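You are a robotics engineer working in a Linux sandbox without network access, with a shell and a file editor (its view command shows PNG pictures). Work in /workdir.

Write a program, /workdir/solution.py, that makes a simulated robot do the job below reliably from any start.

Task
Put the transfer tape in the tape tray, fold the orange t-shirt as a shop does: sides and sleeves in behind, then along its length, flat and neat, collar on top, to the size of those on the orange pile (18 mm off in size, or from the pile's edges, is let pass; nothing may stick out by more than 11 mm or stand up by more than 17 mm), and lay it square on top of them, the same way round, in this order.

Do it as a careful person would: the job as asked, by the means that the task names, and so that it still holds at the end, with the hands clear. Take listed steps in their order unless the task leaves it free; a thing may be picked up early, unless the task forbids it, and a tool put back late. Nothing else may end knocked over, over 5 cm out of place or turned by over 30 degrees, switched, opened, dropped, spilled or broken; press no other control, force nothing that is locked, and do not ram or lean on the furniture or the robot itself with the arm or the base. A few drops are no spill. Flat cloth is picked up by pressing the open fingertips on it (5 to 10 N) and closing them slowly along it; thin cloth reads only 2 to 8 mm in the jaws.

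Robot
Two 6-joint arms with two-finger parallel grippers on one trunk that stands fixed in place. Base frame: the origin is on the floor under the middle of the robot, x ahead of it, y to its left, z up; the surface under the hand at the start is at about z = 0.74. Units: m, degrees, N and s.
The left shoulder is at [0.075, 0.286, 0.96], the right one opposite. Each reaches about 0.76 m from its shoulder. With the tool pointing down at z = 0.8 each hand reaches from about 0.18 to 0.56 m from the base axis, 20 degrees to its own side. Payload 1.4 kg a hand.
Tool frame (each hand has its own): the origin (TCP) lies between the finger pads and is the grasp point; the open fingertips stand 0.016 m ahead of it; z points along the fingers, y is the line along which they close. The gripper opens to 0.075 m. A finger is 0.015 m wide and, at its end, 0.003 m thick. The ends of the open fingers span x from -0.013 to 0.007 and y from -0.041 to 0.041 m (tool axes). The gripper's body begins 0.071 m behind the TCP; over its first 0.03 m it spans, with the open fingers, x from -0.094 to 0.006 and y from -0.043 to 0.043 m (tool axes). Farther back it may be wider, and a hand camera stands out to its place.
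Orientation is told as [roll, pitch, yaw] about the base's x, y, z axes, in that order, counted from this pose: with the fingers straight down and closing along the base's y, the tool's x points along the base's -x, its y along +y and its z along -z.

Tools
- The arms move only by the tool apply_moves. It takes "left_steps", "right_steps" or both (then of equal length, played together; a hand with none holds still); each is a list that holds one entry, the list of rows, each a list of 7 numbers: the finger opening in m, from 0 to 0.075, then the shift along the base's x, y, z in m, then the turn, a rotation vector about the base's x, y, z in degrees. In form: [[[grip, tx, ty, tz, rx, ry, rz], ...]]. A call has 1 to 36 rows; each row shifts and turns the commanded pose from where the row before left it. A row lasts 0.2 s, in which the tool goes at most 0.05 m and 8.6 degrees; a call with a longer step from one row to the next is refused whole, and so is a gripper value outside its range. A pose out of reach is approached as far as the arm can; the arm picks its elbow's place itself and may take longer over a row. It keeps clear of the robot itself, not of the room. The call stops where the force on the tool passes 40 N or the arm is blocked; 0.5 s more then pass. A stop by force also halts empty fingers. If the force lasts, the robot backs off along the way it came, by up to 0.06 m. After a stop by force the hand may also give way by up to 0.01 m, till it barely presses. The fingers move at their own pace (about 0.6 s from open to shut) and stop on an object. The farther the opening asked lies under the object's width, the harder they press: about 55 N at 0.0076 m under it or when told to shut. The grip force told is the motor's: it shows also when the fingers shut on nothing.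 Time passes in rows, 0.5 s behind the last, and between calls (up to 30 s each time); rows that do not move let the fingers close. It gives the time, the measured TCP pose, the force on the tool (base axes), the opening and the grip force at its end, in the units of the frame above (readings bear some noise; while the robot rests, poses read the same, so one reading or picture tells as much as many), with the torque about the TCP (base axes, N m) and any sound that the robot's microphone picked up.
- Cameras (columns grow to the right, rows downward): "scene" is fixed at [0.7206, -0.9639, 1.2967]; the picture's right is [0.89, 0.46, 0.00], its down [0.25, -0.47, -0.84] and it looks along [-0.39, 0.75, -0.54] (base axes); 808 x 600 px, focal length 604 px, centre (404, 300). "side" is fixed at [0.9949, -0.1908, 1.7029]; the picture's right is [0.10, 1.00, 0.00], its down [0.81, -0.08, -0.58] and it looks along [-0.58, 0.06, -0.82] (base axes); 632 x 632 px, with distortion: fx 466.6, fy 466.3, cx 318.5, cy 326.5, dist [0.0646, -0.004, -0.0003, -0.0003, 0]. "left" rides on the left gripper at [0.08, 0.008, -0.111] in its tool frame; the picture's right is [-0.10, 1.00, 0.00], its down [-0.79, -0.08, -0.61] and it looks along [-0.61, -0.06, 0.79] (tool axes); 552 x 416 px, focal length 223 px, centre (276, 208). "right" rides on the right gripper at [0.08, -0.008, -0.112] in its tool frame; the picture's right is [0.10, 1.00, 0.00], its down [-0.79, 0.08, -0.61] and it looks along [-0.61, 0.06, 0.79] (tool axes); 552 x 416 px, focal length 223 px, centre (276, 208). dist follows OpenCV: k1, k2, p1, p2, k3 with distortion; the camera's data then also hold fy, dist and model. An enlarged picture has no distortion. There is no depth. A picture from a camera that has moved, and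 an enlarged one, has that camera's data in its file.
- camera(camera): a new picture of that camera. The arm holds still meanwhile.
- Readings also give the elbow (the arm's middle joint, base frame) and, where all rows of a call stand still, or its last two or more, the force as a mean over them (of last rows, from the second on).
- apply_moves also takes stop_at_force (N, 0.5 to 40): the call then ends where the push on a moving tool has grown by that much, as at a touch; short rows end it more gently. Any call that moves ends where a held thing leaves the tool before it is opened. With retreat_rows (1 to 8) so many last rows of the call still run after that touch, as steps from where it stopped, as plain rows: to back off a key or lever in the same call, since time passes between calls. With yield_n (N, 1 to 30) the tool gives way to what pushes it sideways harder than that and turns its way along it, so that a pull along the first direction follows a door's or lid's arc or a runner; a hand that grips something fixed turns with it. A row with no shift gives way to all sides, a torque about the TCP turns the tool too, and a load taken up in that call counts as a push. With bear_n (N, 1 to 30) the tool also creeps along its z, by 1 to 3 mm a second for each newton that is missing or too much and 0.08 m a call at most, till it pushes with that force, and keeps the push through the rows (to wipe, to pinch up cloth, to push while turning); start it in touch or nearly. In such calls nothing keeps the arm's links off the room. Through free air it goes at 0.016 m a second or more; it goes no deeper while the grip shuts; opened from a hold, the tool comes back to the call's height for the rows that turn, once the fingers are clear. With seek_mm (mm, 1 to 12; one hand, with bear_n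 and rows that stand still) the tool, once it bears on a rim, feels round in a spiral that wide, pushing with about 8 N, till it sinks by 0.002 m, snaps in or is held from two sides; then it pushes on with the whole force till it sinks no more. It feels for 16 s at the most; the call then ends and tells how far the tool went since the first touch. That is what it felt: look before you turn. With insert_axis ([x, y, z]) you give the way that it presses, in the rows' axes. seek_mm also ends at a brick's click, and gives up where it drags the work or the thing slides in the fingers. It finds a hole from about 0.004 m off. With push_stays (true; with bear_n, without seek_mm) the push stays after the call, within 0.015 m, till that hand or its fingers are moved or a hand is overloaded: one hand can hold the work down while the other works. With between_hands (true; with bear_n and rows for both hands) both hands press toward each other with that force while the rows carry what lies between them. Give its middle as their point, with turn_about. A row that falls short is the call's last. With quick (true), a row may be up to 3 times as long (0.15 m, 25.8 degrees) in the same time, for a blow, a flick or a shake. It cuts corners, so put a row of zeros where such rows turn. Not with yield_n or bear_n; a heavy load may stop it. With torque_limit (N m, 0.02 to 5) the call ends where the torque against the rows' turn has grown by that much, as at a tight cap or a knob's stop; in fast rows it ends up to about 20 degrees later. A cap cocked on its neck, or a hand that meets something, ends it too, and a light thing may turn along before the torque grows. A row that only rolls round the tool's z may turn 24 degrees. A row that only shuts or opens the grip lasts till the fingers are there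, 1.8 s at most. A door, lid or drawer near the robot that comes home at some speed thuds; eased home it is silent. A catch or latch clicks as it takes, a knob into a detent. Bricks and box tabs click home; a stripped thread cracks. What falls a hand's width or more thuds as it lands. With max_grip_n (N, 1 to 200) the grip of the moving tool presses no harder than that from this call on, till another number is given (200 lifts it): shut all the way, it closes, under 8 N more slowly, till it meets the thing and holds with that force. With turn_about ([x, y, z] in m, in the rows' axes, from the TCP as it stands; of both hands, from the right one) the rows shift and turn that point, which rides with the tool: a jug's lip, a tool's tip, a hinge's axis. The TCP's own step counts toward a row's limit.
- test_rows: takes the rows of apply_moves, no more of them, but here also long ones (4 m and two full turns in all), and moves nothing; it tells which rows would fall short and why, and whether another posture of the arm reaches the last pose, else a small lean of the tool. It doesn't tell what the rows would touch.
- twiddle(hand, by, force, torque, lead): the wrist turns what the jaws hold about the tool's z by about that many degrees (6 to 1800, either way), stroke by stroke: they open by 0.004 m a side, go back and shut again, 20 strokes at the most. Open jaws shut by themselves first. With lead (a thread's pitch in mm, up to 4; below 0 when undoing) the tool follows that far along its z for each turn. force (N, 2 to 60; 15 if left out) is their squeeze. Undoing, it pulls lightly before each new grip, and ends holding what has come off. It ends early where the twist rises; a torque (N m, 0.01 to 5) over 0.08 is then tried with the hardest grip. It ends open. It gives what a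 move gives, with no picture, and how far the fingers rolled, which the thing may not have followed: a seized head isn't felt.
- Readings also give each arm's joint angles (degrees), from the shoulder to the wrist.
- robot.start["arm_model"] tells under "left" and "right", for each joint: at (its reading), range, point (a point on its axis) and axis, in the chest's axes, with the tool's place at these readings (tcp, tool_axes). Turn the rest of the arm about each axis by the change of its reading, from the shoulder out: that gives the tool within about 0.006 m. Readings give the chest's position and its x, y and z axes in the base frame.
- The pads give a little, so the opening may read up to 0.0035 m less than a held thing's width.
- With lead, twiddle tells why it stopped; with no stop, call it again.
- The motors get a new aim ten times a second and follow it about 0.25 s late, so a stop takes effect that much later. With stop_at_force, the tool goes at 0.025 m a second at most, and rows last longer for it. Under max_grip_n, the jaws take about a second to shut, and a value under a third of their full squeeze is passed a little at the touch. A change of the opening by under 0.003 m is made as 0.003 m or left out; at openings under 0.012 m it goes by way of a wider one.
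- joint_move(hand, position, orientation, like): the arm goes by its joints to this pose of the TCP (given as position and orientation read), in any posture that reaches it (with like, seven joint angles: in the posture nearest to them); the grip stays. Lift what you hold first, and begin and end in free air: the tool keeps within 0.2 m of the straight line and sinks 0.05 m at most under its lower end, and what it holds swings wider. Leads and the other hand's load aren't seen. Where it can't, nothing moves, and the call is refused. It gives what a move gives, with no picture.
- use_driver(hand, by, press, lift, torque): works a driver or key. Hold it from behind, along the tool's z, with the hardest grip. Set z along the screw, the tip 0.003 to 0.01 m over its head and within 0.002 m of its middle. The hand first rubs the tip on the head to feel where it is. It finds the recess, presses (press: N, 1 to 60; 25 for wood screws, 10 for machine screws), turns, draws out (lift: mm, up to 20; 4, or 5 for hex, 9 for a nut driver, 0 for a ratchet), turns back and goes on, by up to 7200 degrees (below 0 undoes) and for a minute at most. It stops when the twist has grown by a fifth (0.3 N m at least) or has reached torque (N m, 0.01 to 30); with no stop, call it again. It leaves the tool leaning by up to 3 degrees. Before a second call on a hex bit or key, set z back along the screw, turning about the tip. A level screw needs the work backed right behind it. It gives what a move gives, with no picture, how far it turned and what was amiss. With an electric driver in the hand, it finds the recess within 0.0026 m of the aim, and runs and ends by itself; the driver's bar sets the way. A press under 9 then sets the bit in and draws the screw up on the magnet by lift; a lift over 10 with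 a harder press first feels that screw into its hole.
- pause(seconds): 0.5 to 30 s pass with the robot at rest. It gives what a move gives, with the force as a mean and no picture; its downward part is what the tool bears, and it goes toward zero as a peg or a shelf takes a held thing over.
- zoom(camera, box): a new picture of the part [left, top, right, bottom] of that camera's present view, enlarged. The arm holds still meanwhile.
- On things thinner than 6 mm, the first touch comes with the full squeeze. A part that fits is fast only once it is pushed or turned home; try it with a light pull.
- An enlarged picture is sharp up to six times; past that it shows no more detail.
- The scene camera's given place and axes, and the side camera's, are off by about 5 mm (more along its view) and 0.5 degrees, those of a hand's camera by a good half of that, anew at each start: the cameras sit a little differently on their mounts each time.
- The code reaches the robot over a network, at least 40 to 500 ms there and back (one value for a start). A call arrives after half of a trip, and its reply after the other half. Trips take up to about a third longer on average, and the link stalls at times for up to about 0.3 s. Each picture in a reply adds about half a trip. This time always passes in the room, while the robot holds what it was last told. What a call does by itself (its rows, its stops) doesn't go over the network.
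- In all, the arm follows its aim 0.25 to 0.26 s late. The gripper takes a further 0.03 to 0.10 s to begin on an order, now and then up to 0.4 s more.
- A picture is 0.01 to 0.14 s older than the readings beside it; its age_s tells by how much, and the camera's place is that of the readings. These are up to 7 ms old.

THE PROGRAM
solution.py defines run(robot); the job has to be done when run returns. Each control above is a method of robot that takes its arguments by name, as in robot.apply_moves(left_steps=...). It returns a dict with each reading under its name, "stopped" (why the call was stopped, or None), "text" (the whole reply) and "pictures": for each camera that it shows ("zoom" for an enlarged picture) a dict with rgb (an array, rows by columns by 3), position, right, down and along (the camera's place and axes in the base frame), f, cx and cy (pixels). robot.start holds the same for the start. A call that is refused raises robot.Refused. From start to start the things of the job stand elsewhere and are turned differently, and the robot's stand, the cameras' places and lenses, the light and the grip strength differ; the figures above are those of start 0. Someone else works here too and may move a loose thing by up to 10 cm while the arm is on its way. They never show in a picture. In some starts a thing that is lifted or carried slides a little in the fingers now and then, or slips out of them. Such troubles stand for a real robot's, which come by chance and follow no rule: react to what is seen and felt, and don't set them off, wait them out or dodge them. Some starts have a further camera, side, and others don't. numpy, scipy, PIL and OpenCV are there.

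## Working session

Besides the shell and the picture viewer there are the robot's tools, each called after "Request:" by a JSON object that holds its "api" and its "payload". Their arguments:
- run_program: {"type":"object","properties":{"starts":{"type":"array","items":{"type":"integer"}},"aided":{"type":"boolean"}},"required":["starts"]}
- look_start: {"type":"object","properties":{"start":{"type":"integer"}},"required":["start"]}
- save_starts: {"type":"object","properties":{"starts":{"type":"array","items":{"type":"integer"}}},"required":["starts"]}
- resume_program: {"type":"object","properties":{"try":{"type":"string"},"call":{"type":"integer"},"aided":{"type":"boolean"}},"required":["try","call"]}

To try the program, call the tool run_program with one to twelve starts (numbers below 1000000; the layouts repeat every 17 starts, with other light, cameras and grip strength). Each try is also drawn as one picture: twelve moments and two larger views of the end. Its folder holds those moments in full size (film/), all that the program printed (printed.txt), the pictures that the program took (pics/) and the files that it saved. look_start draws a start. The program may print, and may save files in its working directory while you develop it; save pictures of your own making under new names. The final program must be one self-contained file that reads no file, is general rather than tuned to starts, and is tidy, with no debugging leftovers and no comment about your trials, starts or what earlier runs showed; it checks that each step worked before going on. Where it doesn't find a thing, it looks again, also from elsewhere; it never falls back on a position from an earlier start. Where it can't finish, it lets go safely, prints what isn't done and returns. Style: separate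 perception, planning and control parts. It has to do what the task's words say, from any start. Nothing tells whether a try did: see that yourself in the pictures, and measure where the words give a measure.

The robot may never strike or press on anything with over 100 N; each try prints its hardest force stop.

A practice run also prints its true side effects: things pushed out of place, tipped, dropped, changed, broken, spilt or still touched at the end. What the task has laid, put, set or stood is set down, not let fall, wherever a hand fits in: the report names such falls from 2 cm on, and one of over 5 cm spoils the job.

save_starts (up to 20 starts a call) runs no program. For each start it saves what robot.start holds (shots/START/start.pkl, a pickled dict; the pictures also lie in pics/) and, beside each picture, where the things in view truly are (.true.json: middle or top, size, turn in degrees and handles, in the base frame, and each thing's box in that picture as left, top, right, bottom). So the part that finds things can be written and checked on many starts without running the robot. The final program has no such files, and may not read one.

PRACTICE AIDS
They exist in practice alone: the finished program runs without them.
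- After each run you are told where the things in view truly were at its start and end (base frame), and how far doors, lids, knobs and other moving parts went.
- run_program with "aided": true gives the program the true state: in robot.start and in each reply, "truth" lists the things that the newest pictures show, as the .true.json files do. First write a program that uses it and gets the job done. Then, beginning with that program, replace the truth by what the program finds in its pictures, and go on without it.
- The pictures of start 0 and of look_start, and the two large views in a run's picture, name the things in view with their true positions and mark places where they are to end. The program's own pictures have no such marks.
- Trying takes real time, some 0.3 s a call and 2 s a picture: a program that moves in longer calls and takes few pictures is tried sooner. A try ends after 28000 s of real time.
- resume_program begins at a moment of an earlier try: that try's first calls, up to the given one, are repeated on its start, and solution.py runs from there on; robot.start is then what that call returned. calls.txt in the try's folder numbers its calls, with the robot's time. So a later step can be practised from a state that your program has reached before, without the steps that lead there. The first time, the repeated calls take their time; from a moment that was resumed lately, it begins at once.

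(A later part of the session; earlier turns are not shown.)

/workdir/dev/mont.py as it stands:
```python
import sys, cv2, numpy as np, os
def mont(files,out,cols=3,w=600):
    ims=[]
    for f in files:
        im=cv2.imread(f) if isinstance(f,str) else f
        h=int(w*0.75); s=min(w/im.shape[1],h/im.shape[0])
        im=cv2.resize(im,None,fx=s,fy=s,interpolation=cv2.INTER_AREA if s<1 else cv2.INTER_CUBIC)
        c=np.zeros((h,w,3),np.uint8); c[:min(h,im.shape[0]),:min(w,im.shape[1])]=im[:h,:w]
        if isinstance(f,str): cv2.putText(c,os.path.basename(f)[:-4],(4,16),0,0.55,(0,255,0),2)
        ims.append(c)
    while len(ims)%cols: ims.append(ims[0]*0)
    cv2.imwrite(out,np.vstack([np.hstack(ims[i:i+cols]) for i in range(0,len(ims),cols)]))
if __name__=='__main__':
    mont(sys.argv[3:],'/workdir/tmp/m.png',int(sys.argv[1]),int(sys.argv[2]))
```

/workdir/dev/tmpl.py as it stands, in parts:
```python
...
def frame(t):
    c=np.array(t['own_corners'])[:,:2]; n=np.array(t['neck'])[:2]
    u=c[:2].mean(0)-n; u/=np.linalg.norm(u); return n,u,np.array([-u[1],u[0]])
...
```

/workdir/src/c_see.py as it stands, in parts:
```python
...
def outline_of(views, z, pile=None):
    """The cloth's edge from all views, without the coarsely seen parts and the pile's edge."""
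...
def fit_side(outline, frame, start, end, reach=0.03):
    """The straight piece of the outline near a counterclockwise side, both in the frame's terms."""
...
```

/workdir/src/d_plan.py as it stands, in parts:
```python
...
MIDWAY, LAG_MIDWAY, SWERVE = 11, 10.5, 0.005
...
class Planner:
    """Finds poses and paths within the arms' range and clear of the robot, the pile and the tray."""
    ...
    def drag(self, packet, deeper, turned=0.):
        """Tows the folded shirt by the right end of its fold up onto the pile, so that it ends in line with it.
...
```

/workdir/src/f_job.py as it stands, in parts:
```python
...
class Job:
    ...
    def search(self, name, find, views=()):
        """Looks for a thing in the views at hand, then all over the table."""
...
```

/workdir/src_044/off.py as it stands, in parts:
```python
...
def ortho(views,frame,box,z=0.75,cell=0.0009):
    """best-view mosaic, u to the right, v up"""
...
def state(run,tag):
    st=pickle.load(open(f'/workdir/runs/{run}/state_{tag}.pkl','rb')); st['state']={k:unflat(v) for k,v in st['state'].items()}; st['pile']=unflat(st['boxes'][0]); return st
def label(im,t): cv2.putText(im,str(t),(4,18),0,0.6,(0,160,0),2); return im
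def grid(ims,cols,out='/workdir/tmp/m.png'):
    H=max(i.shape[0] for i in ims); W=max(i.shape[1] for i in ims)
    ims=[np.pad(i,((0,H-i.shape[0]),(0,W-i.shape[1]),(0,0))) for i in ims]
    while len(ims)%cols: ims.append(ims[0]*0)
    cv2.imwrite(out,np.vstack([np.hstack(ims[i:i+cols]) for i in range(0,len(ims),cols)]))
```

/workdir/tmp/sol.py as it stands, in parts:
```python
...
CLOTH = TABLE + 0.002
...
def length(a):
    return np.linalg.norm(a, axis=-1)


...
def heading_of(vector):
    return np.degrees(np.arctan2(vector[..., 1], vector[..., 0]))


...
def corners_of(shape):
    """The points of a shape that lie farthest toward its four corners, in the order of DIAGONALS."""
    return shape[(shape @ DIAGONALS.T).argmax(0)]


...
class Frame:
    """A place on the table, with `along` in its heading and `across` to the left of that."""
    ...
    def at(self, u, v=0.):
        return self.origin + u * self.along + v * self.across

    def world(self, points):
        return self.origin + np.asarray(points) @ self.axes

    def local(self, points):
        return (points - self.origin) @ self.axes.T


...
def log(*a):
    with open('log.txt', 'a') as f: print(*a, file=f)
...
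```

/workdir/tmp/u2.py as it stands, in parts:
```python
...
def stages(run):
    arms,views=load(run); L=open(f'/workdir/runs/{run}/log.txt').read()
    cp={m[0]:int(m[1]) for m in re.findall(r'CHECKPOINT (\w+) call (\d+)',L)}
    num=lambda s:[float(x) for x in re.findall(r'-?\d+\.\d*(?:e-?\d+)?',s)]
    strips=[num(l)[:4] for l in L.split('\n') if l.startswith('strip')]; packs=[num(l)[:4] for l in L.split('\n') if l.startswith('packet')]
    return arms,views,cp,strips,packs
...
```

View /workdir/tmp/m.png

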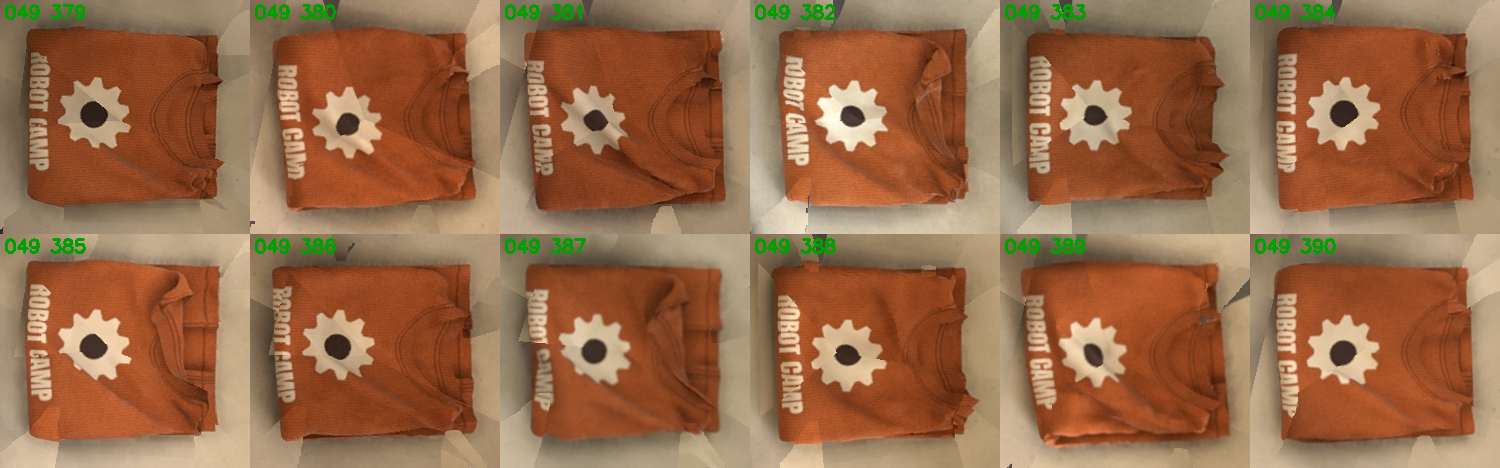

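```bash
cd /workdir; cat tmp/w9.py; python3 tmp/w9.py 054; grep -h "DRAG" runs/054_start394/log.txt; grep -h "^pile" runs/054_start*/log.txt
```

```text
import re,glob,sys,numpy as np
hd=lambda v:np.degrees(np.arctan2(v[1],v[0]))
for d in sorted(sum([glob.glob(f'/workdir/runs/{r}_*') for r in sys.argv[1:]],[])):
    L=open(d+'/log.txt').read().split('\n'); D=[eval(l.split('DRAG')[1]) for l in L if 'DRAG' in l]; hem=[]
    for s in D:
        if s[4]: c=np.array(s[4]); c=np.roll(c,-np.linalg.norm(c[:,:2]-s[2],axis=1).argmin(),0)[:,:2]; hem.append('%.1f'%(hd(c[2]-c[1])-90))
    print(d.split('/')[-1],*[l for l in L if re.search('VARIANT|HEM|Error|MISHAP|NOTE',l)],'hem',*hem); print(*[re.sub(', ',',',l) for l in L if 'ONPILE' in l],sep='\n')
054_start391 HEM -4.1 mid 15.5 hem 12.9
   ONPILE mid [-6,4] 0.5 ADCB [[-121,-92],[109,-96],[111,108],[-122,95]] neck [88,0] 0.819 pile seen [-6,-3] 0.3
054_start392 HEM 0.3 mid 15.4 hem 17.8
   ONPILE mid [-7,-4] 1.1 ADCB [[-123,-103],[111,-101],[106,99],[-121,87]] neck [92,-6] 0.818 pile seen [-3,-5] 0.0
054_start393 HEM -1.3 mid 15.5 hem 18.8
   ONPILE mid [-3,-3] 3.9 ADCB [[-115,-112],[122,-92],[109,104],[-125,89]] neck [90,-2] 0.816 pile seen [-2,-5] 1.3
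054_start394    MISHAP the cloth cannot be pinched up HEM 5.8 mid 16.0    MISHAP the cloth cannot be pinched up hem 16.0
   ONPILE mid [8,-18] -2.8 ADCB [[-103,-110],[110,-118],[124,72],[-98,84]] neck [120,-28] 0.815 pile seen [-4,-1] 0.3
   ONPILE mid [22,-2] 0.3 ADCB [[-92,-102],[135,-99],[133,98],[-87,95]] neck [136,-8] 0.814 pile seen [-4,-1] 0.3
   ONPILE mid [14,-9] 0.0 ADCB [[-97,-107],[123,-107],[126,90],[-96,86]] neck [130,-17] 0.814 pile seen [-4,-1] 0.3
   ONPILE mid [-8,-22] -3.1 ADCB [[-126,-113],[96,-126],[108,73],[-112,79]] neck [109,-36] 0.814 pile seen [-4,-1] 0.3
   ONPILE mid [-8,-20] -3.0 ADCB [[-126,-112],[98,-125],[106,74],[-111,81]] neck [109,-34] 0.814 pile seen [-4,-1] 0.3
054_start395 HEM -4.0 mid 16.4 hem 13.2
   ONPILE mid [-1,-6] 0.2 ADCB [[-112,-105],[112,-104],[117,92],[-122,94]] neck [88,-4] 0.82 pile seen [-6,-3] -0.2
054_start400 HEM 0.6 mid 15.2 hem 16.5
   ONPILE mid [-13,-2] 0.6 ADCB [[-125,-100],[100,-98],[102,97],[-128,92]] neck [89,-4] 0.815 pile seen [-4,-1] -0.1
   ONPILE mid [-9,-5] 1.7 ADCB [[-119,-106],[106,-100],[103,98],[-124,88]] neck [98,-5] 0.814 pile seen [-4,-1] -0.1
054_start401 HEM -5.4 mid 15.1 hem 11.3
   ONPILE mid [-3,2] -1.5 ADCB [[-122,-102],[107,-100],[116,99],[-114,108]] neck [90,13] 0.819 pile seen [3,-7] -0.5
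054_start402 HEM 0.0 mid 17.0 hem 20.1
   ONPILE mid [-4,1] 3.1 ADCB [[-112,-103],[114,-89],[106,105],[-124,93]] neck [103,12] 0.812 pile seen [-4,-2] 0.4
   ONPILE mid [3,-5] 2.4 ADCB [[-105,-108],[118,-99],[113,99],[-116,89]] neck [112,8] 0.813 pile seen [-4,-2] 0.4
   ONPILE mid [5,-5] 1.9 ADCB [[-103,-107],[119,-98],[114,96],[-111,90]] neck [119,13] 0.813 pile seen [-4,-2] 0.4
   ONPILE mid [4,-4] 1.6 ADCB [[-104,-103],[119,-98],[114,96],[-112,90]] neck [116,9] 0.813 pile seen [-4,-2] 0.4
   ONPILE mid [4,-3] 1.4 ADCB [[-105,-101],[119,-98],[114,96],[-112,90]] neck [112,3] 0.814 pile seen [-4,-2] 0.4
054_start403    NOTE 86 ['stopped in row 3 (left hand): the held thing left the tool; the commanded pose is now the measured one'] HEM -3.3 mid 17.9 hem 16.4
   ONPILE mid [0,0] 3.6 ADCB [[-108,-110],[120,-97],[112,113],[-124,95]] neck [100,1] 0.816 pile seen [-5,-4] 0.6
054_start405    MISHAP the cloth cannot be pinched up HEM -3.1 mid 15.9 hem 13.5
   ONPILE mid [9,-6] 1.4 ADCB [[-100,-111],[122,-103],[126,97],[-111,92]] neck [109,-15] 0.814 pile seen [-2,0] 0.0
054_start406    NOTE 86 ['stopped in row 7 (left hand): the held thing left the tool; the commanded pose is now the measured one'] HEM -3.8 mid 28.0 hem 25.5
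   ONPILE mid [5,-3] 2.5 ADCB [[-110,-110],[125,-98],[118,107],[-113,91]] neck [101,-11] 0.819 pile seen [-3,-5] 0.4
054_start407 HEM -1.2 mid 17.1 hem 15.7
   ONPILE mid [8,-1] 0.6 ADCB [[-108,-104],[125,-103],[125,105],[-109,97]] neck [109,-1] 0.818 pile seen [-2,-3] 0.4
   DRAG [11, [34.8, -28.6], [34.5, -28.1], np.float64(0.3), [[43.1, -47.4, 85.0], [208.3, 4.3, 2.0], [154.0, 194.1, 10.0], [-41.9, 118.6, 43.0]], 0.005]
pile [ 0.2712 -0.5696  0.742 ] -0.7064430705589757 [0.231  0.2067 0.775 ]
pile [ 0.3136 -0.5078  0.742 ] -9.953686787178867 [0.2321 0.2097 0.775 ]
pile [ 0.3268 -0.5399  0.742 ] -8.691468249024638 [0.231 0.208 0.773]
pile [ 0.3145 -0.4013  0.742 ] 8.283644383119025 [0.2326 0.2083 0.771 ]
pile [ 0.3528 -0.5394  0.742 ] 1.7666520063383473 [0.2299 0.2053 0.777 ]
pile [ 0.3431 -0.3296  0.742 ] -5.064225719680735 [0.2254 0.202  0.777 ]
pile [ 0.294  -0.4485  0.742 ] -3.4918226992124346 [0.2324 0.2093 0.772 ]
pile [ 0.2836 -0.3784  0.742 ] 0.4131689739438116 [0.2308 0.2081 0.772 ]
pile [ 0.4054 -0.4832  0.742 ] -0.43862282151849286 [0.2338 0.2094 0.772 ]
pile [ 0.311  -0.3252  0.742 ] 23.004540032986256 [0.2316 0.211  0.77  ]
pile [ 0.3984 -0.4861  0.742 ] -11.611499611219187 [0.2339 0.2099 0.773 ]
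pile [ 0.2847 -0.4611  0.742 ] -10.580518919578935 [0.2329 0.2112 0.77  ]
```

```bash
cd /workdir; cat > tmp/y3.py <<'EOF'
import sys; sys.path.insert(0,'/workdir/src'); sys.path.insert(0,'/workdir/tmp')
from off import *
from u2 import stages
sol.log=lambda *a:None
def data(run):
    arms,views,cp,strips,packs=stages(run); st=state(run,'lay_on_pile')
    pl=Planner(arms); pl.pile=st['pile']; packet=st['state']['packet']
    paths,mid=pl.drag(packet,0)
    l=[v for v in views if cp['fold_in_half']<v.call<=cp['lay_on_pile'] and v.hand=='left'][-1]
    o=outline_of([l],CLOTH+0.004,pl.pile)
    L=open(f'/workdir/runs/{run}/log.txt').read().split('\n'); s=[eval(x.split('DRAG')[1]) for x in L if 'DRAG' in x][-1]
    c=np.array(s[4]); c=np.roll(c,-np.linalg.norm(c[:,:2]-s[2],axis=1).argmin(),0)[:,:2]/1000
    return dict(run=run,l=l,o=o,mid=mid,true=mid.local(pl.pile.frame.world(c)),tip=mid.local(paths['right'][MIDWAY][0]),packet=packet,pile=pl.pile)
if __name__=='__main__':
    ims=[]
    for d in sorted(sum([glob.glob(f'/workdir/runs/{r}_start*') for r in sys.argv[1:]],[])):
        D=data(d.split('/')[-1]); im=ortho([D['l']],D['mid'],(-0.1,0.2,-0.16,0.16),CLOTH+0.004,0.001)
        P=lambda p:(int((p[0]+0.1)*1000),int((0.16-p[1])*1000))
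        for p in D['mid'].local(D['o'].points): cv2.circle(im,P(p),1,(255,0,0),-1)
        for p in D['true']: cv2.circle(im,P(p),3,(0,200,0),-1)
        ims.append(label(im,d[-3:]))
    grid(ims,6)
EOF
python3 tmp/y3.py 054
```

```text
(no output)
```

View /workdir/tmp/m.png

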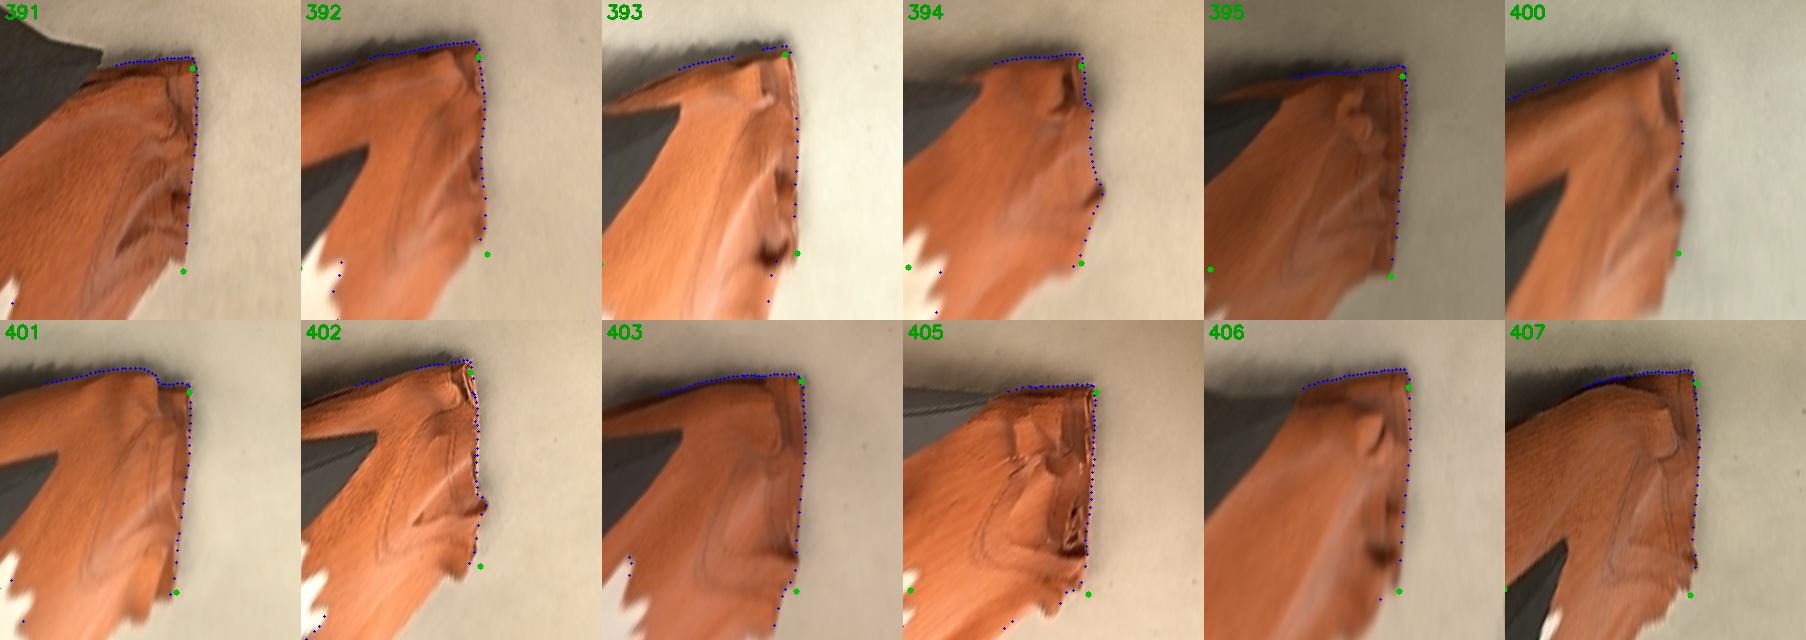

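```bash
cd /workdir; cat > tmp/y4.py <<'EOF'
import sys; sys.path.insert(0,'/workdir/src'); sys.path.insert(0,'/workdir/tmp')
from y3 import *
R=[]
for d in sorted(sum([glob.glob(f'/workdir/runs/{r}_start*') for r in sys.argv[1:]],[])):
    D=data(d.split('/')[-1]); mid=D['mid']; t=D['true']; p=mid.local(D['o'].points); n=D['o'].normals@mid.axes.T
    near=(np.abs(p[:,0]-0.1)<0.07)&(np.abs(p[:,1])<0.17)
    C=p[near][(p[near]@[1,1]).argmax()]
    exp=corners_of(D['packet'].shape)[2]
    trail=heading_of(C-D['tip'])-heading_of(exp-D['tip'])
    trail0=heading_of(C-D['tip'])-heading_of(np.array([0.115,0.1])-D['tip'])
    hem=heading_of(t[2]-t[1])-90
    old=heading_of(fit_side(D['o'],mid,(0.1,-0.09),(0.1,0.09),0.06).normal)
    L=open(d+'/log.txt').read(); m=re.search(r'ONPILE mid \[(.*?), (.*?)\] (\S+).*pile seen \[(.*?), (.*?)\] (\S+)',L); fin=[float(x) for x in m.groups()]
    used=float(re.search(r'HEM (\S+)',L).group(1)); sw=np.clip(5*used,-45,30)
    R.append([hem,old,trail,trail0,heading_of(t[2]-D['tip'])-heading_of(exp-D['tip']),sw,fin[2]-fin[5],fin[0]-fin[3],fin[1]-fin[4]]); print(d[-3:],np.round(R[-1],1),C,D['tip'],exp)
R=np.array(R)
for i,nm in ((1,'old'),(2,'trail'),(3,'trail0'),(4,'trail true')):
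    a=np.polyfit(R[:,i],R[:,0],1); print(nm,a,(np.polyval(a,R[:,i])-R[:,0]).std())
for cols in ([0],[1],[2],[3],[1,2],[1,3]):
    A=np.c_[R[:,cols],R[:,5],np.ones(len(R))]
    for k in (6,7,8):
        x=np.linalg.lstsq(A,R[:,k],rcond=None)[0]; print(cols,k,x.round(3),(A@x-R[:,k]).std().round(2),R[:,k].std().round(2))
EOF
python3 tmp/y4.py 054
```

```text
391 [ -2.6  -4.1   2.7   3.3   1.1 -20.5   0.2   0.    7. ] [0.0927 0.1019] [-0.1072 -0.0842] [0.1087 0.0987]
392 [ 2.5  0.3  8.8  7.8  6.6  1.5  1.1 -4.   1. ] [0.0758 0.1156] [-0.1086 -0.0861] [0.1117 0.0909]
393 [ 3.4 -1.3  6.2  6.2  5.2 -6.5  2.6 -1.   2. ] [0.0846 0.1136] [-0.1056 -0.089 ] [0.1104 0.0959]
394 [ -0.    5.8   5.6   6.5   3.6  29.   -3.1  12.  -17. ] [0.0767 0.1053] [-0.0974 -0.0876] [0.1037 0.0953]
395 [ -3.1  -4.    0.4   1.4  -1.1 -20.    0.4   5.   -3. ] [0.0989 0.0939] [-0.0954 -0.0933] [0.1069 0.0988]
400 [ 1.3  0.6  7.8  7.8  7.1  3.   0.7 -9.  -1. ] [0.0674 0.1063] [-0.1093 -0.0809] [0.1049 0.0918]
401 [ -3.8  -5.4   5.4   3.1   3.8 -27.   -1.   -6.    9. ] [0.0879 0.0957] [-0.1037 -0.0953] [0.1158 0.0859]
402 [3.1 0.  6.5 9.  5.3 0.  2.7 0.  3. ] [0.0698 0.1174] [-0.1085 -0.0868] [0.0995 0.1028]
403 [ -1.5  -3.3   3.8   3.    2.7 -16.5   3.    5.    4. ] [0.0967 0.1039] [-0.1116 -0.0866] [0.1127 0.0925]
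405 [ -2.3  -3.1   3.3   2.5   1.8 -15.5   1.4  11.   -6. ] [0.0901 0.0931] [-0.0963 -0.0922] [0.1135 0.0939]
406 [ -2.5  -3.8   2.4   3.5  -0.8 -19.    2.1   8.    2. ] [0.1001 0.1102] [-0.108  -0.0882] [0.1074 0.1003]
407 [-1.4 -1.2  5.5  5.   3.2 -6.   0.2 10.   2. ] [0.0873 0.1078] [-0.1057 -0.0871] [0.114  0.0958]
old [0.5165 0.2535] 1.914578277029957
trail [ 0.8014 -4.4967] 1.5931950766024445
trail0 [ 0.9221 -5.1244] 1.1031193287753067
trail true [ 0.7442 -2.9803] 1.5483512834624946
[0] 6 [ 0.624 -0.11   0.334] 0.94 1.66
[0] 7 [-1.883  0.26   3.589] 5.51 6.66
[0] 8 [ 1.395 -0.469 -2.736] 3.48 6.47
[1] 6 [29.395 -5.946  0.501] 1.31 1.66
[1] 7 [-13.03    2.682   3.118] 6.58 6.66
[1] 8 [ 54.564 -11.278  -2.367] 4.15 6.47
[2] 6 [ 0.224 -0.066 -0.771] 1.46 1.66
[2] 7 [-2.6    0.304 17.727] 4.41 6.66
[2] 8 [  1.781  -0.488 -12.396] 2.83 6.47
[3] 6 [ 0.499 -0.104 -2.436] 1.28 1.66
[3] 7 [-2.893  0.403 20.087] 4.58 6.66
[3] 8 [  2.238  -0.586 -15.514] 2.42 6.47
[1, 2] 6 [27.523  0.163 -5.585 -0.416] 1.28 1.66
[1, 2] 7 [17.237 -2.638 -3.153 17.95 ] 4.39 6.66
[1, 2] 8 [ 35.02    1.704  -7.51  -11.944] 2.68 6.47
[1, 3] 6 [19.36   0.361 -3.974 -1.621] 1.2 1.66
[1, 3] 7 [ 83.886  -3.488 -16.366  23.616] 4.13 6.66
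[1, 3] 8 [ -9.483   2.305   1.31  -15.913] 2.41 6.47
```

```bash
cd /workdir; cat > tmp/y5.py <<'EOF'
import sys; sys.path.insert(0,'/workdir/src'); sys.path.insert(0,'/workdir/tmp')
from y3 import *
R=[]
for d in sorted(sum([glob.glob(f'/workdir/runs/{r}_start*') for r in sys.argv[1:]],[])):
    D=data(d.split('/')[-1]); mid=D['mid']; t=D['true']
    T=Frame(mid.at(*D['tip']),mid.heading+48.5); p=T.local(D['o'].points); p=p[(np.abs(p[:,1])<0.08)&(np.abs(p[:,0]-0.27)<0.06)]
    C=p[p[:,0].argmax()]; C2=p[p[:,0]>p[:,0].max()-0.008]; C3=p[length(p).argmax()]
    hem=heading_of(t[2]-t[1])-90
    L=open(d+'/log.txt').read(); m=re.search(r'ONPILE mid \[(.*?), (.*?)\] (\S+).*pile seen \[(.*?), (.*?)\] (\S+)',L); fin=[float(x) for x in m.groups()]
    used=float(re.search(r'HEM (\S+)',L).group(1)); sw=np.clip(5*used,-45,30)
    R.append([hem,heading_of(C),heading_of(C2.mean(0)),heading_of(C3),1000*length(C),sw,fin[2],fin[0],fin[1],1000*D['packet'].length,1000*D['packet'].width]); print(d[-3:],np.round(R[-1],1),C)
R=np.array(R)
for i in (1,2,3):
    a=np.polyfit(R[:,i],R[:,0],1); print(i,a,(np.polyval(a,R[:,i])-R[:,0]).std())
for cols in ([0],[1],[2],[3],[1,4]):
    A=np.c_[R[:,cols],R[:,5],np.ones(len(R))]
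    for k in (6,7,8):
        x=np.linalg.lstsq(A,R[:,k],rcond=None)[0]; print(cols,k,x.round(3),(A@x-R[:,k]).std().round(2),R[:,k].std().round(2))
EOF
python3 tmp/y5.py 054
```

```text
391 [ -2.6  -5.6  -5.5  -5.6 273.1 -20.5   0.5  -6.    4.  236.9 209. ] [ 0.2718 -0.0264]
392 [  2.5  -0.1  -0.7  -0.1 273.3   1.5   1.1  -7.   -4.  236.8 217. ] [ 0.2733 -0.0003]
393 [  3.4  -1.7  -2.   -1.7 277.9  -6.5   3.9  -3.   -3.  243.9 222. ] [ 0.2778 -0.0083]
394 [ -0.   -0.6  -1.   -0.6 259.8  29.   -2.8   8.  -18.  239.9 213.2] [ 0.2598 -0.0026]
395 [ -3.1  -4.6  -4.6  -4.6 269.8 -20.    0.2  -1.   -6.  245.7 220.8] [ 0.269  -0.0215]
400 [  1.3  -1.9  -1.9  -1.9 257.4   3.    0.6 -13.   -2.  241.1 206.5] [ 0.2573 -0.0083]
401 [ -3.8  -3.6  -3.6  -3.6 270.5 -27.   -1.5  -3.    2.  236.6 236.1] [ 0.27   -0.0169]
402 [  3.1   0.4   0.7   0.4 271.2   0.    3.1  -4.    1.  243.8 215.8] [0.2712 0.0017]
403 [ -1.5  -6.   -6.1  -6.  282.3 -16.5   3.6   0.    0.  239.9 220.6] [ 0.2807 -0.0297]
405 [ -2.3  -3.7  -3.5  -3.7 262.8 -15.5   1.4   9.   -6.  246.1 218.2] [ 0.2623 -0.0168]
406 [ -2.5  -4.9  -4.8  -4.9 287.6 -19.    2.5   5.   -3.  240.5 228.9] [ 0.2866 -0.0244]
407 [ -1.4  -3.2  -2.7  -3.2 274.3  -6.    0.6   8.   -1.  243.4 221.2] [ 0.2738 -0.0155]
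1 [0.9474 2.2026] 1.4556943350971456
2 [0.9634 2.2863] 1.5170712536581321
3 [0.9474 2.2026] 1.4556943350971456
[0] 6 [ 0.736 -0.116  0.595] 1.14 1.91
[0] 7 [-1.891  0.228  0.159] 5.46 6.58
[0] 8 [ 1.172 -0.381 -5.406] 3.07 5.39
[1] 6 [ 0.236 -0.065  1.269] 1.79 1.91
[1] 7 [-1.814  0.226 -4.088] 6.07 6.58
[1] 8 [ 1.    -0.367 -3.032] 3.56 5.39
[2] 6 [ 0.251 -0.064  1.328] 1.79 1.91
[2] 7 [-1.436  0.174 -3.458] 6.25 6.58
[2] 8 [ 1.139 -0.371 -2.617] 3.47 5.39
[3] 6 [ 0.236 -0.065  1.269] 1.79 1.91
[3] 7 [-1.814  0.226 -4.088] 6.07 6.58
[3] 8 [ 1.    -0.367 -3.032] 3.56 5.39
[1, 4] 6 [  0.315   0.147  -0.03  -38.248] 1.44 1.91
[1, 4] 7 [ -1.743   0.134   0.258 -39.995] 5.99 6.58
[1, 4] 8 [  1.044   0.083  -0.347 -25.337] 3.51 5.39
```

```bash
cd /workdir; cat > tmp/y6.py <<'EOF'
import sys; sys.path.insert(0,'/workdir/src'); sys.path.insert(0,'/workdir/tmp')
from y3 import *
R=[]
for d in sorted(sum([glob.glob(f'/workdir/runs/{r}_start*') for r in sys.argv[1:]],[])):
    D=data(d.split('/')[-1]); mid=D['mid']; t=D['true']; p=mid.local(D['o'].points); n=D['o'].normals@mid.axes.T
    near=(np.abs(p[:,0]-0.09)<0.05)&(np.abs(p[:,1])<0.15)
    C=p[near][(p[near]@[1,1]).argmax()]
    h=p[near&(n[:,0]>0.7)]
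    far=h[h[:,1]<min(h[:,1].min()+0.012,C[1]-0.1)+1e-9] if (h[:,1]<C[1]-0.1).any() else h[[h[:,1].argmin()]]
    ends=heading_of(C-far.mean(0))-90
    rest=h[(h[:,1]<C[1]-0.1)&(h[:,1]>C[1]-0.195)]; ang=heading_of(C-rest)-90
    trail0=heading_of(C-D['tip'])-heading_of(np.array([0.115,0.1])-D['tip'])
    hem=heading_of(t[2]-t[1])-90
    L=open(d+'/log.txt').read(); m=re.search(r'ONPILE mid \[(.*?), (.*?)\] (\S+).*pile seen \[(.*?), (.*?)\] (\S+)',L); fin=[float(x) for x in m.groups()]
    used=float(re.search(r'HEM (\S+)',L).group(1)); sw=np.clip(5*used,-45,30)
    R.append([hem,ends,np.percentile(ang,20),trail0,(np.percentile(ang,20)+trail0)/2,1000*(C[1]-C[0]),sw,fin[2],fin[0],fin[1]]); print(d[-3:],np.round(R[-1],1),len(rest))
R=np.array(R)
for i in (1,2,3,4,5):
    a=np.polyfit(R[:,i],R[:,0],1); print(i,a,(np.polyval(a,R[:,i])-R[:,0]).std())
for cols in ([0],[1],[2],[3],[4],[5]):
    A=np.c_[R[:,cols],R[:,6],np.ones(len(R))]
    for k in (7,8,9):
        x=np.linalg.lstsq(A,R[:,k],rcond=None)[0]; print(cols,k,x.round(3),(A@x-R[:,k]).std().round(2),R[:,k].std().round(2))
EOF
python3 tmp/y6.py 054
```

```text
391 [ -2.6  -2.   -1.8   3.3   0.8   9.2 -20.5   0.5  -6.    4. ] 6
392 [ 2.5  1.7  2.4  7.8  5.1 39.8  1.5  1.1 -7.  -4. ] 8
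393 [ 3.4 -4.   3.2  6.2  4.7 28.9 -6.5  3.9 -3.  -3. ] 5
394 [ -0.   -0.7   4.5   6.5   5.5  28.6  29.   -2.8   8.  -18. ] 10
395 [ -3.1  -3.   -2.1   1.4  -0.4  -5.  -20.    0.2  -1.   -6. ] 8
400 [  1.3   2.1   2.3   7.8   5.   38.9   3.    0.6 -13.   -2. ] 3
401 [ -3.8  -4.8  -3.8   3.1  -0.3   7.8 -27.   -1.5  -3.    2. ] 8
402 [ 3.1  0.2  2.4  9.   5.7 47.6  0.   3.1 -4.   1. ] 10
403 [ -1.5  -5.6  -0.8   3.    1.1   7.3 -16.5   3.6   0.    0. ] 7
405 [ -2.3  -8.   -2.5   2.5   0.    3.  -15.5   1.4   9.   -6. ] 10
406 [ -2.5  -5.9  -0.8   3.5   1.4  10.1 -19.    2.5   5.   -3. ] 6
407 [-1.4  0.9  0.7  5.   2.8 20.5 -6.   0.6  8.  -1. ] 8
1 [0.4185 0.4253] 2.048915068836562
2 [ 0.8244 -0.8458] 1.2720631155243212
3 [ 0.9221 -5.1244] 1.1031193287753067
4 [ 0.9456 -3.0619] 1.0186107815893786
5 [ 0.136  -3.2731] 1.0842587016359337
[0] 7 [ 0.736 -0.116  0.595] 1.14 1.91
[0] 8 [-1.891  0.228  0.159] 5.46 6.58
[0] 9 [ 1.172 -0.381 -5.406] 3.07 5.39
[1] 7 [-0.057 -0.032  0.699] 1.81 1.91
[1] 8 [-1.637  0.246 -2.551] 5.07 6.58
[1] 9 [ 1.018 -0.393 -3.722] 2.8 5.39
[2] 7 [ 1.253 -0.233 -1.184] 1.12 1.91
[2] 8 [-2.371  0.4    3.402] 5.97 6.58
[2] 9 [ 1.659 -0.516 -7.713] 3.31 5.39
[3] 7 [ 0.534 -0.102 -2.355] 1.6 1.91
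[3] 8 [-2.612  0.338 15.011] 4.97 6.58
[3] 9 [  1.931  -0.485 -16.438] 2.12 5.39
[4] 7 [ 0.963 -0.17  -2.8  ] 1.35 1.91
[4] 8 [-3.173  0.463 11.477] 5.19 6.58
[4] 9 [  2.307  -0.573 -13.685] 2.46 5.39
[5] 7 [ 0.078 -0.099 -1.244] 1.58 1.91
[5] 8 [-0.37   0.317  9.301] 4.97 6.58
[5] 9 [  0.277  -0.472 -12.298] 2.08 5.39
```

```bash
cd /workdir; python3 dev/mont.py 3 620 runs/054_start395/z01*.jpg runs/054_start391/z01*.jpg runs/054_start406/z01*.jpg runs/054_start402/z01*.jpg runs/054_start405/z01*.jpg runs/054_start400/z01*.jpg; cat dev/mont.py | tail -5; grep -h TRUTH runs/054_start39[15]/log.txt runs/054_start40[02]/log.txt | sed -E 's/.*neck/neck/'; ls runs/*/s0*.jpg | tail -8
```

```text
        ims.append(c)
    while len(ims)%cols: ims.append(ims[0]*0)
    cv2.imwrite(out,np.vstack([np.hstack(ims[i:i+cols]) for i in range(0,len(ims),cols)]))
if __name__=='__main__':
    mont(sys.argv[3:],'/workdir/tmp/m.png',int(sys.argv[1]),int(sys.argv[2]))
neck': [[2, -13, 2]]} 0.768
neck': [[2, -8, 2]]} 0.768
neck': [[48, -19, 23]]} 0.796
neck': [[51, -18, 24]]} 0.793
neck': [[2, -4, 2]]} 0.772
neck': [[2, -2, 2]]} 0.771
neck': [[95, 8, 6]]} 0.781
neck': [[96, 7, 6]]} 0.781
neck': [[3, -2, 2]]} 0.772
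neck': [[2, -1, 2]]} 0.767
neck': [[102, 3, 6]]} 0.782
neck': [[100, 4, 6]]} 0.779
neck': [[1, -4, 2]]} 0.778
neck': [[1, -2, 2]]} 0.774
neck': [[104, 1, 9]]} 0.782
neck': [[106, 0, 9]]} 0.78
runs/043_start356/s04_end.jpg
runs/043_start356/s05_pat.jpg
runs/043_start357/s04_end.jpg
runs/043_start357/s05_pat.jpg
runs/043_start360/s06_end.jpg
runs/043_start360/s07_pat.jpg
runs/043_start361/s04_end.jpg
runs/043_start361/s05_pat.jpg
```

View /workdir/tmp/m.png

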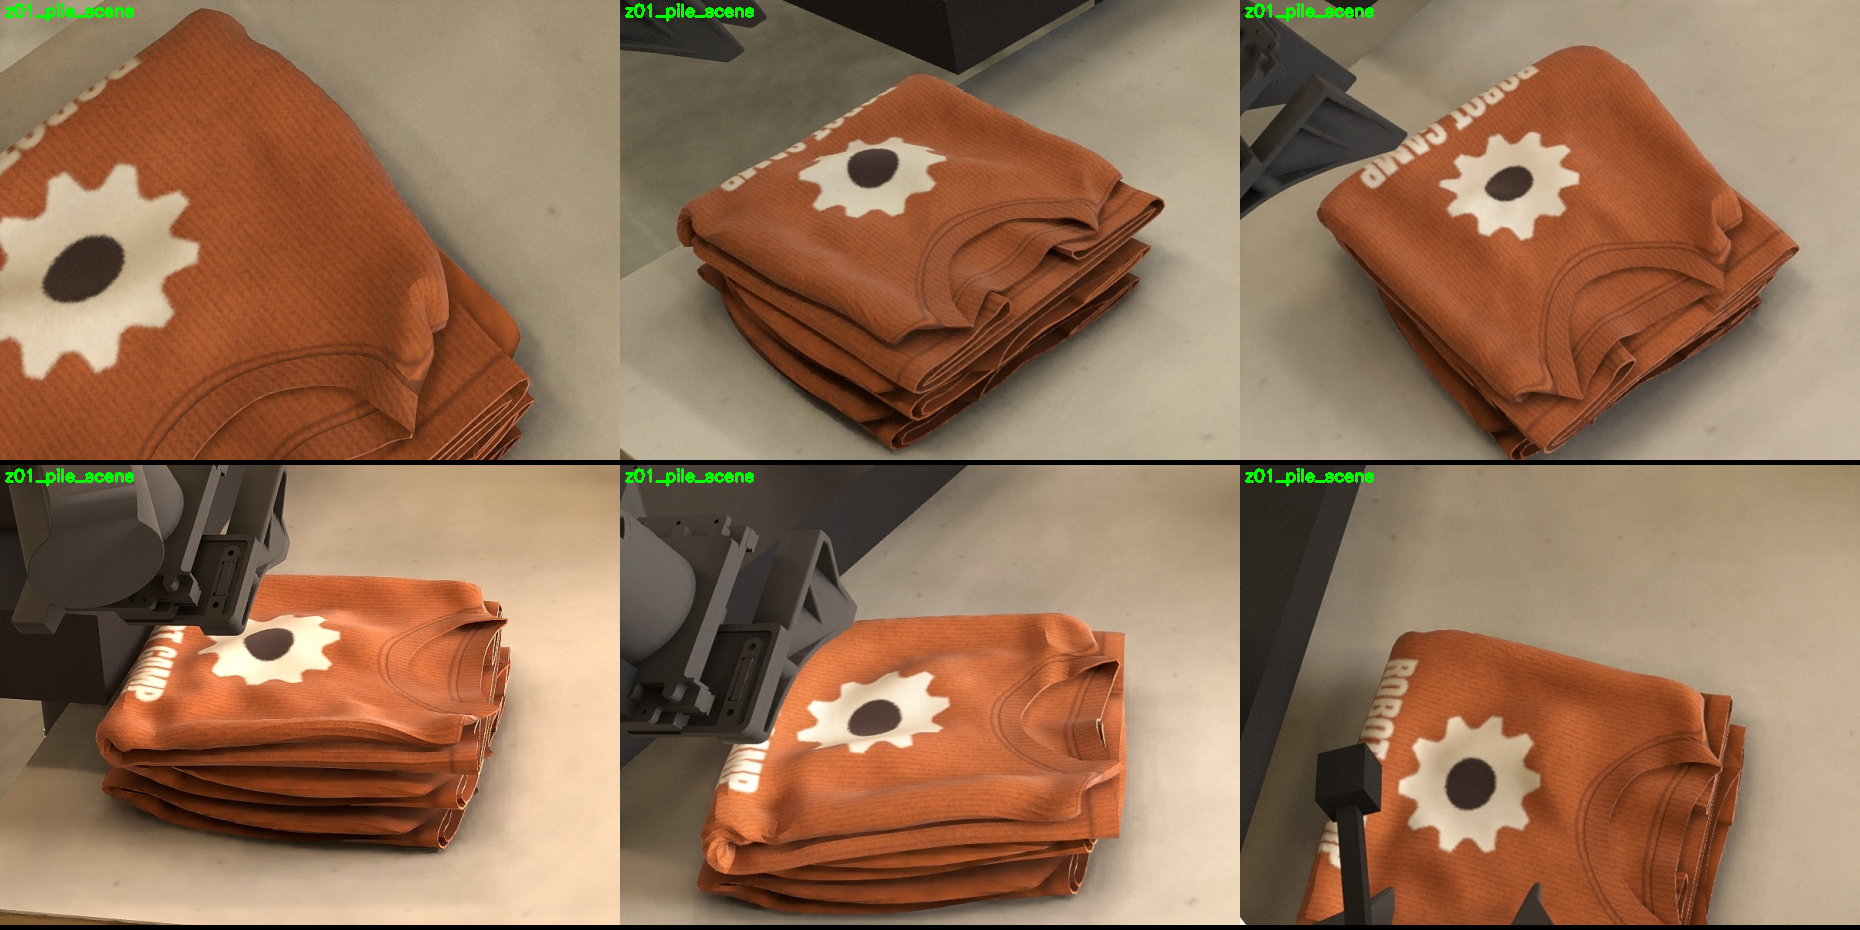

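```bash
cd /workdir; ls runs/043_start*/s0*.jpg | wc -l; python3 dev/mont.py 2 720 $(ls runs/043_start35[3-7]/s0*.jpg | grep -v pat | head -16)
```

```text
22
```

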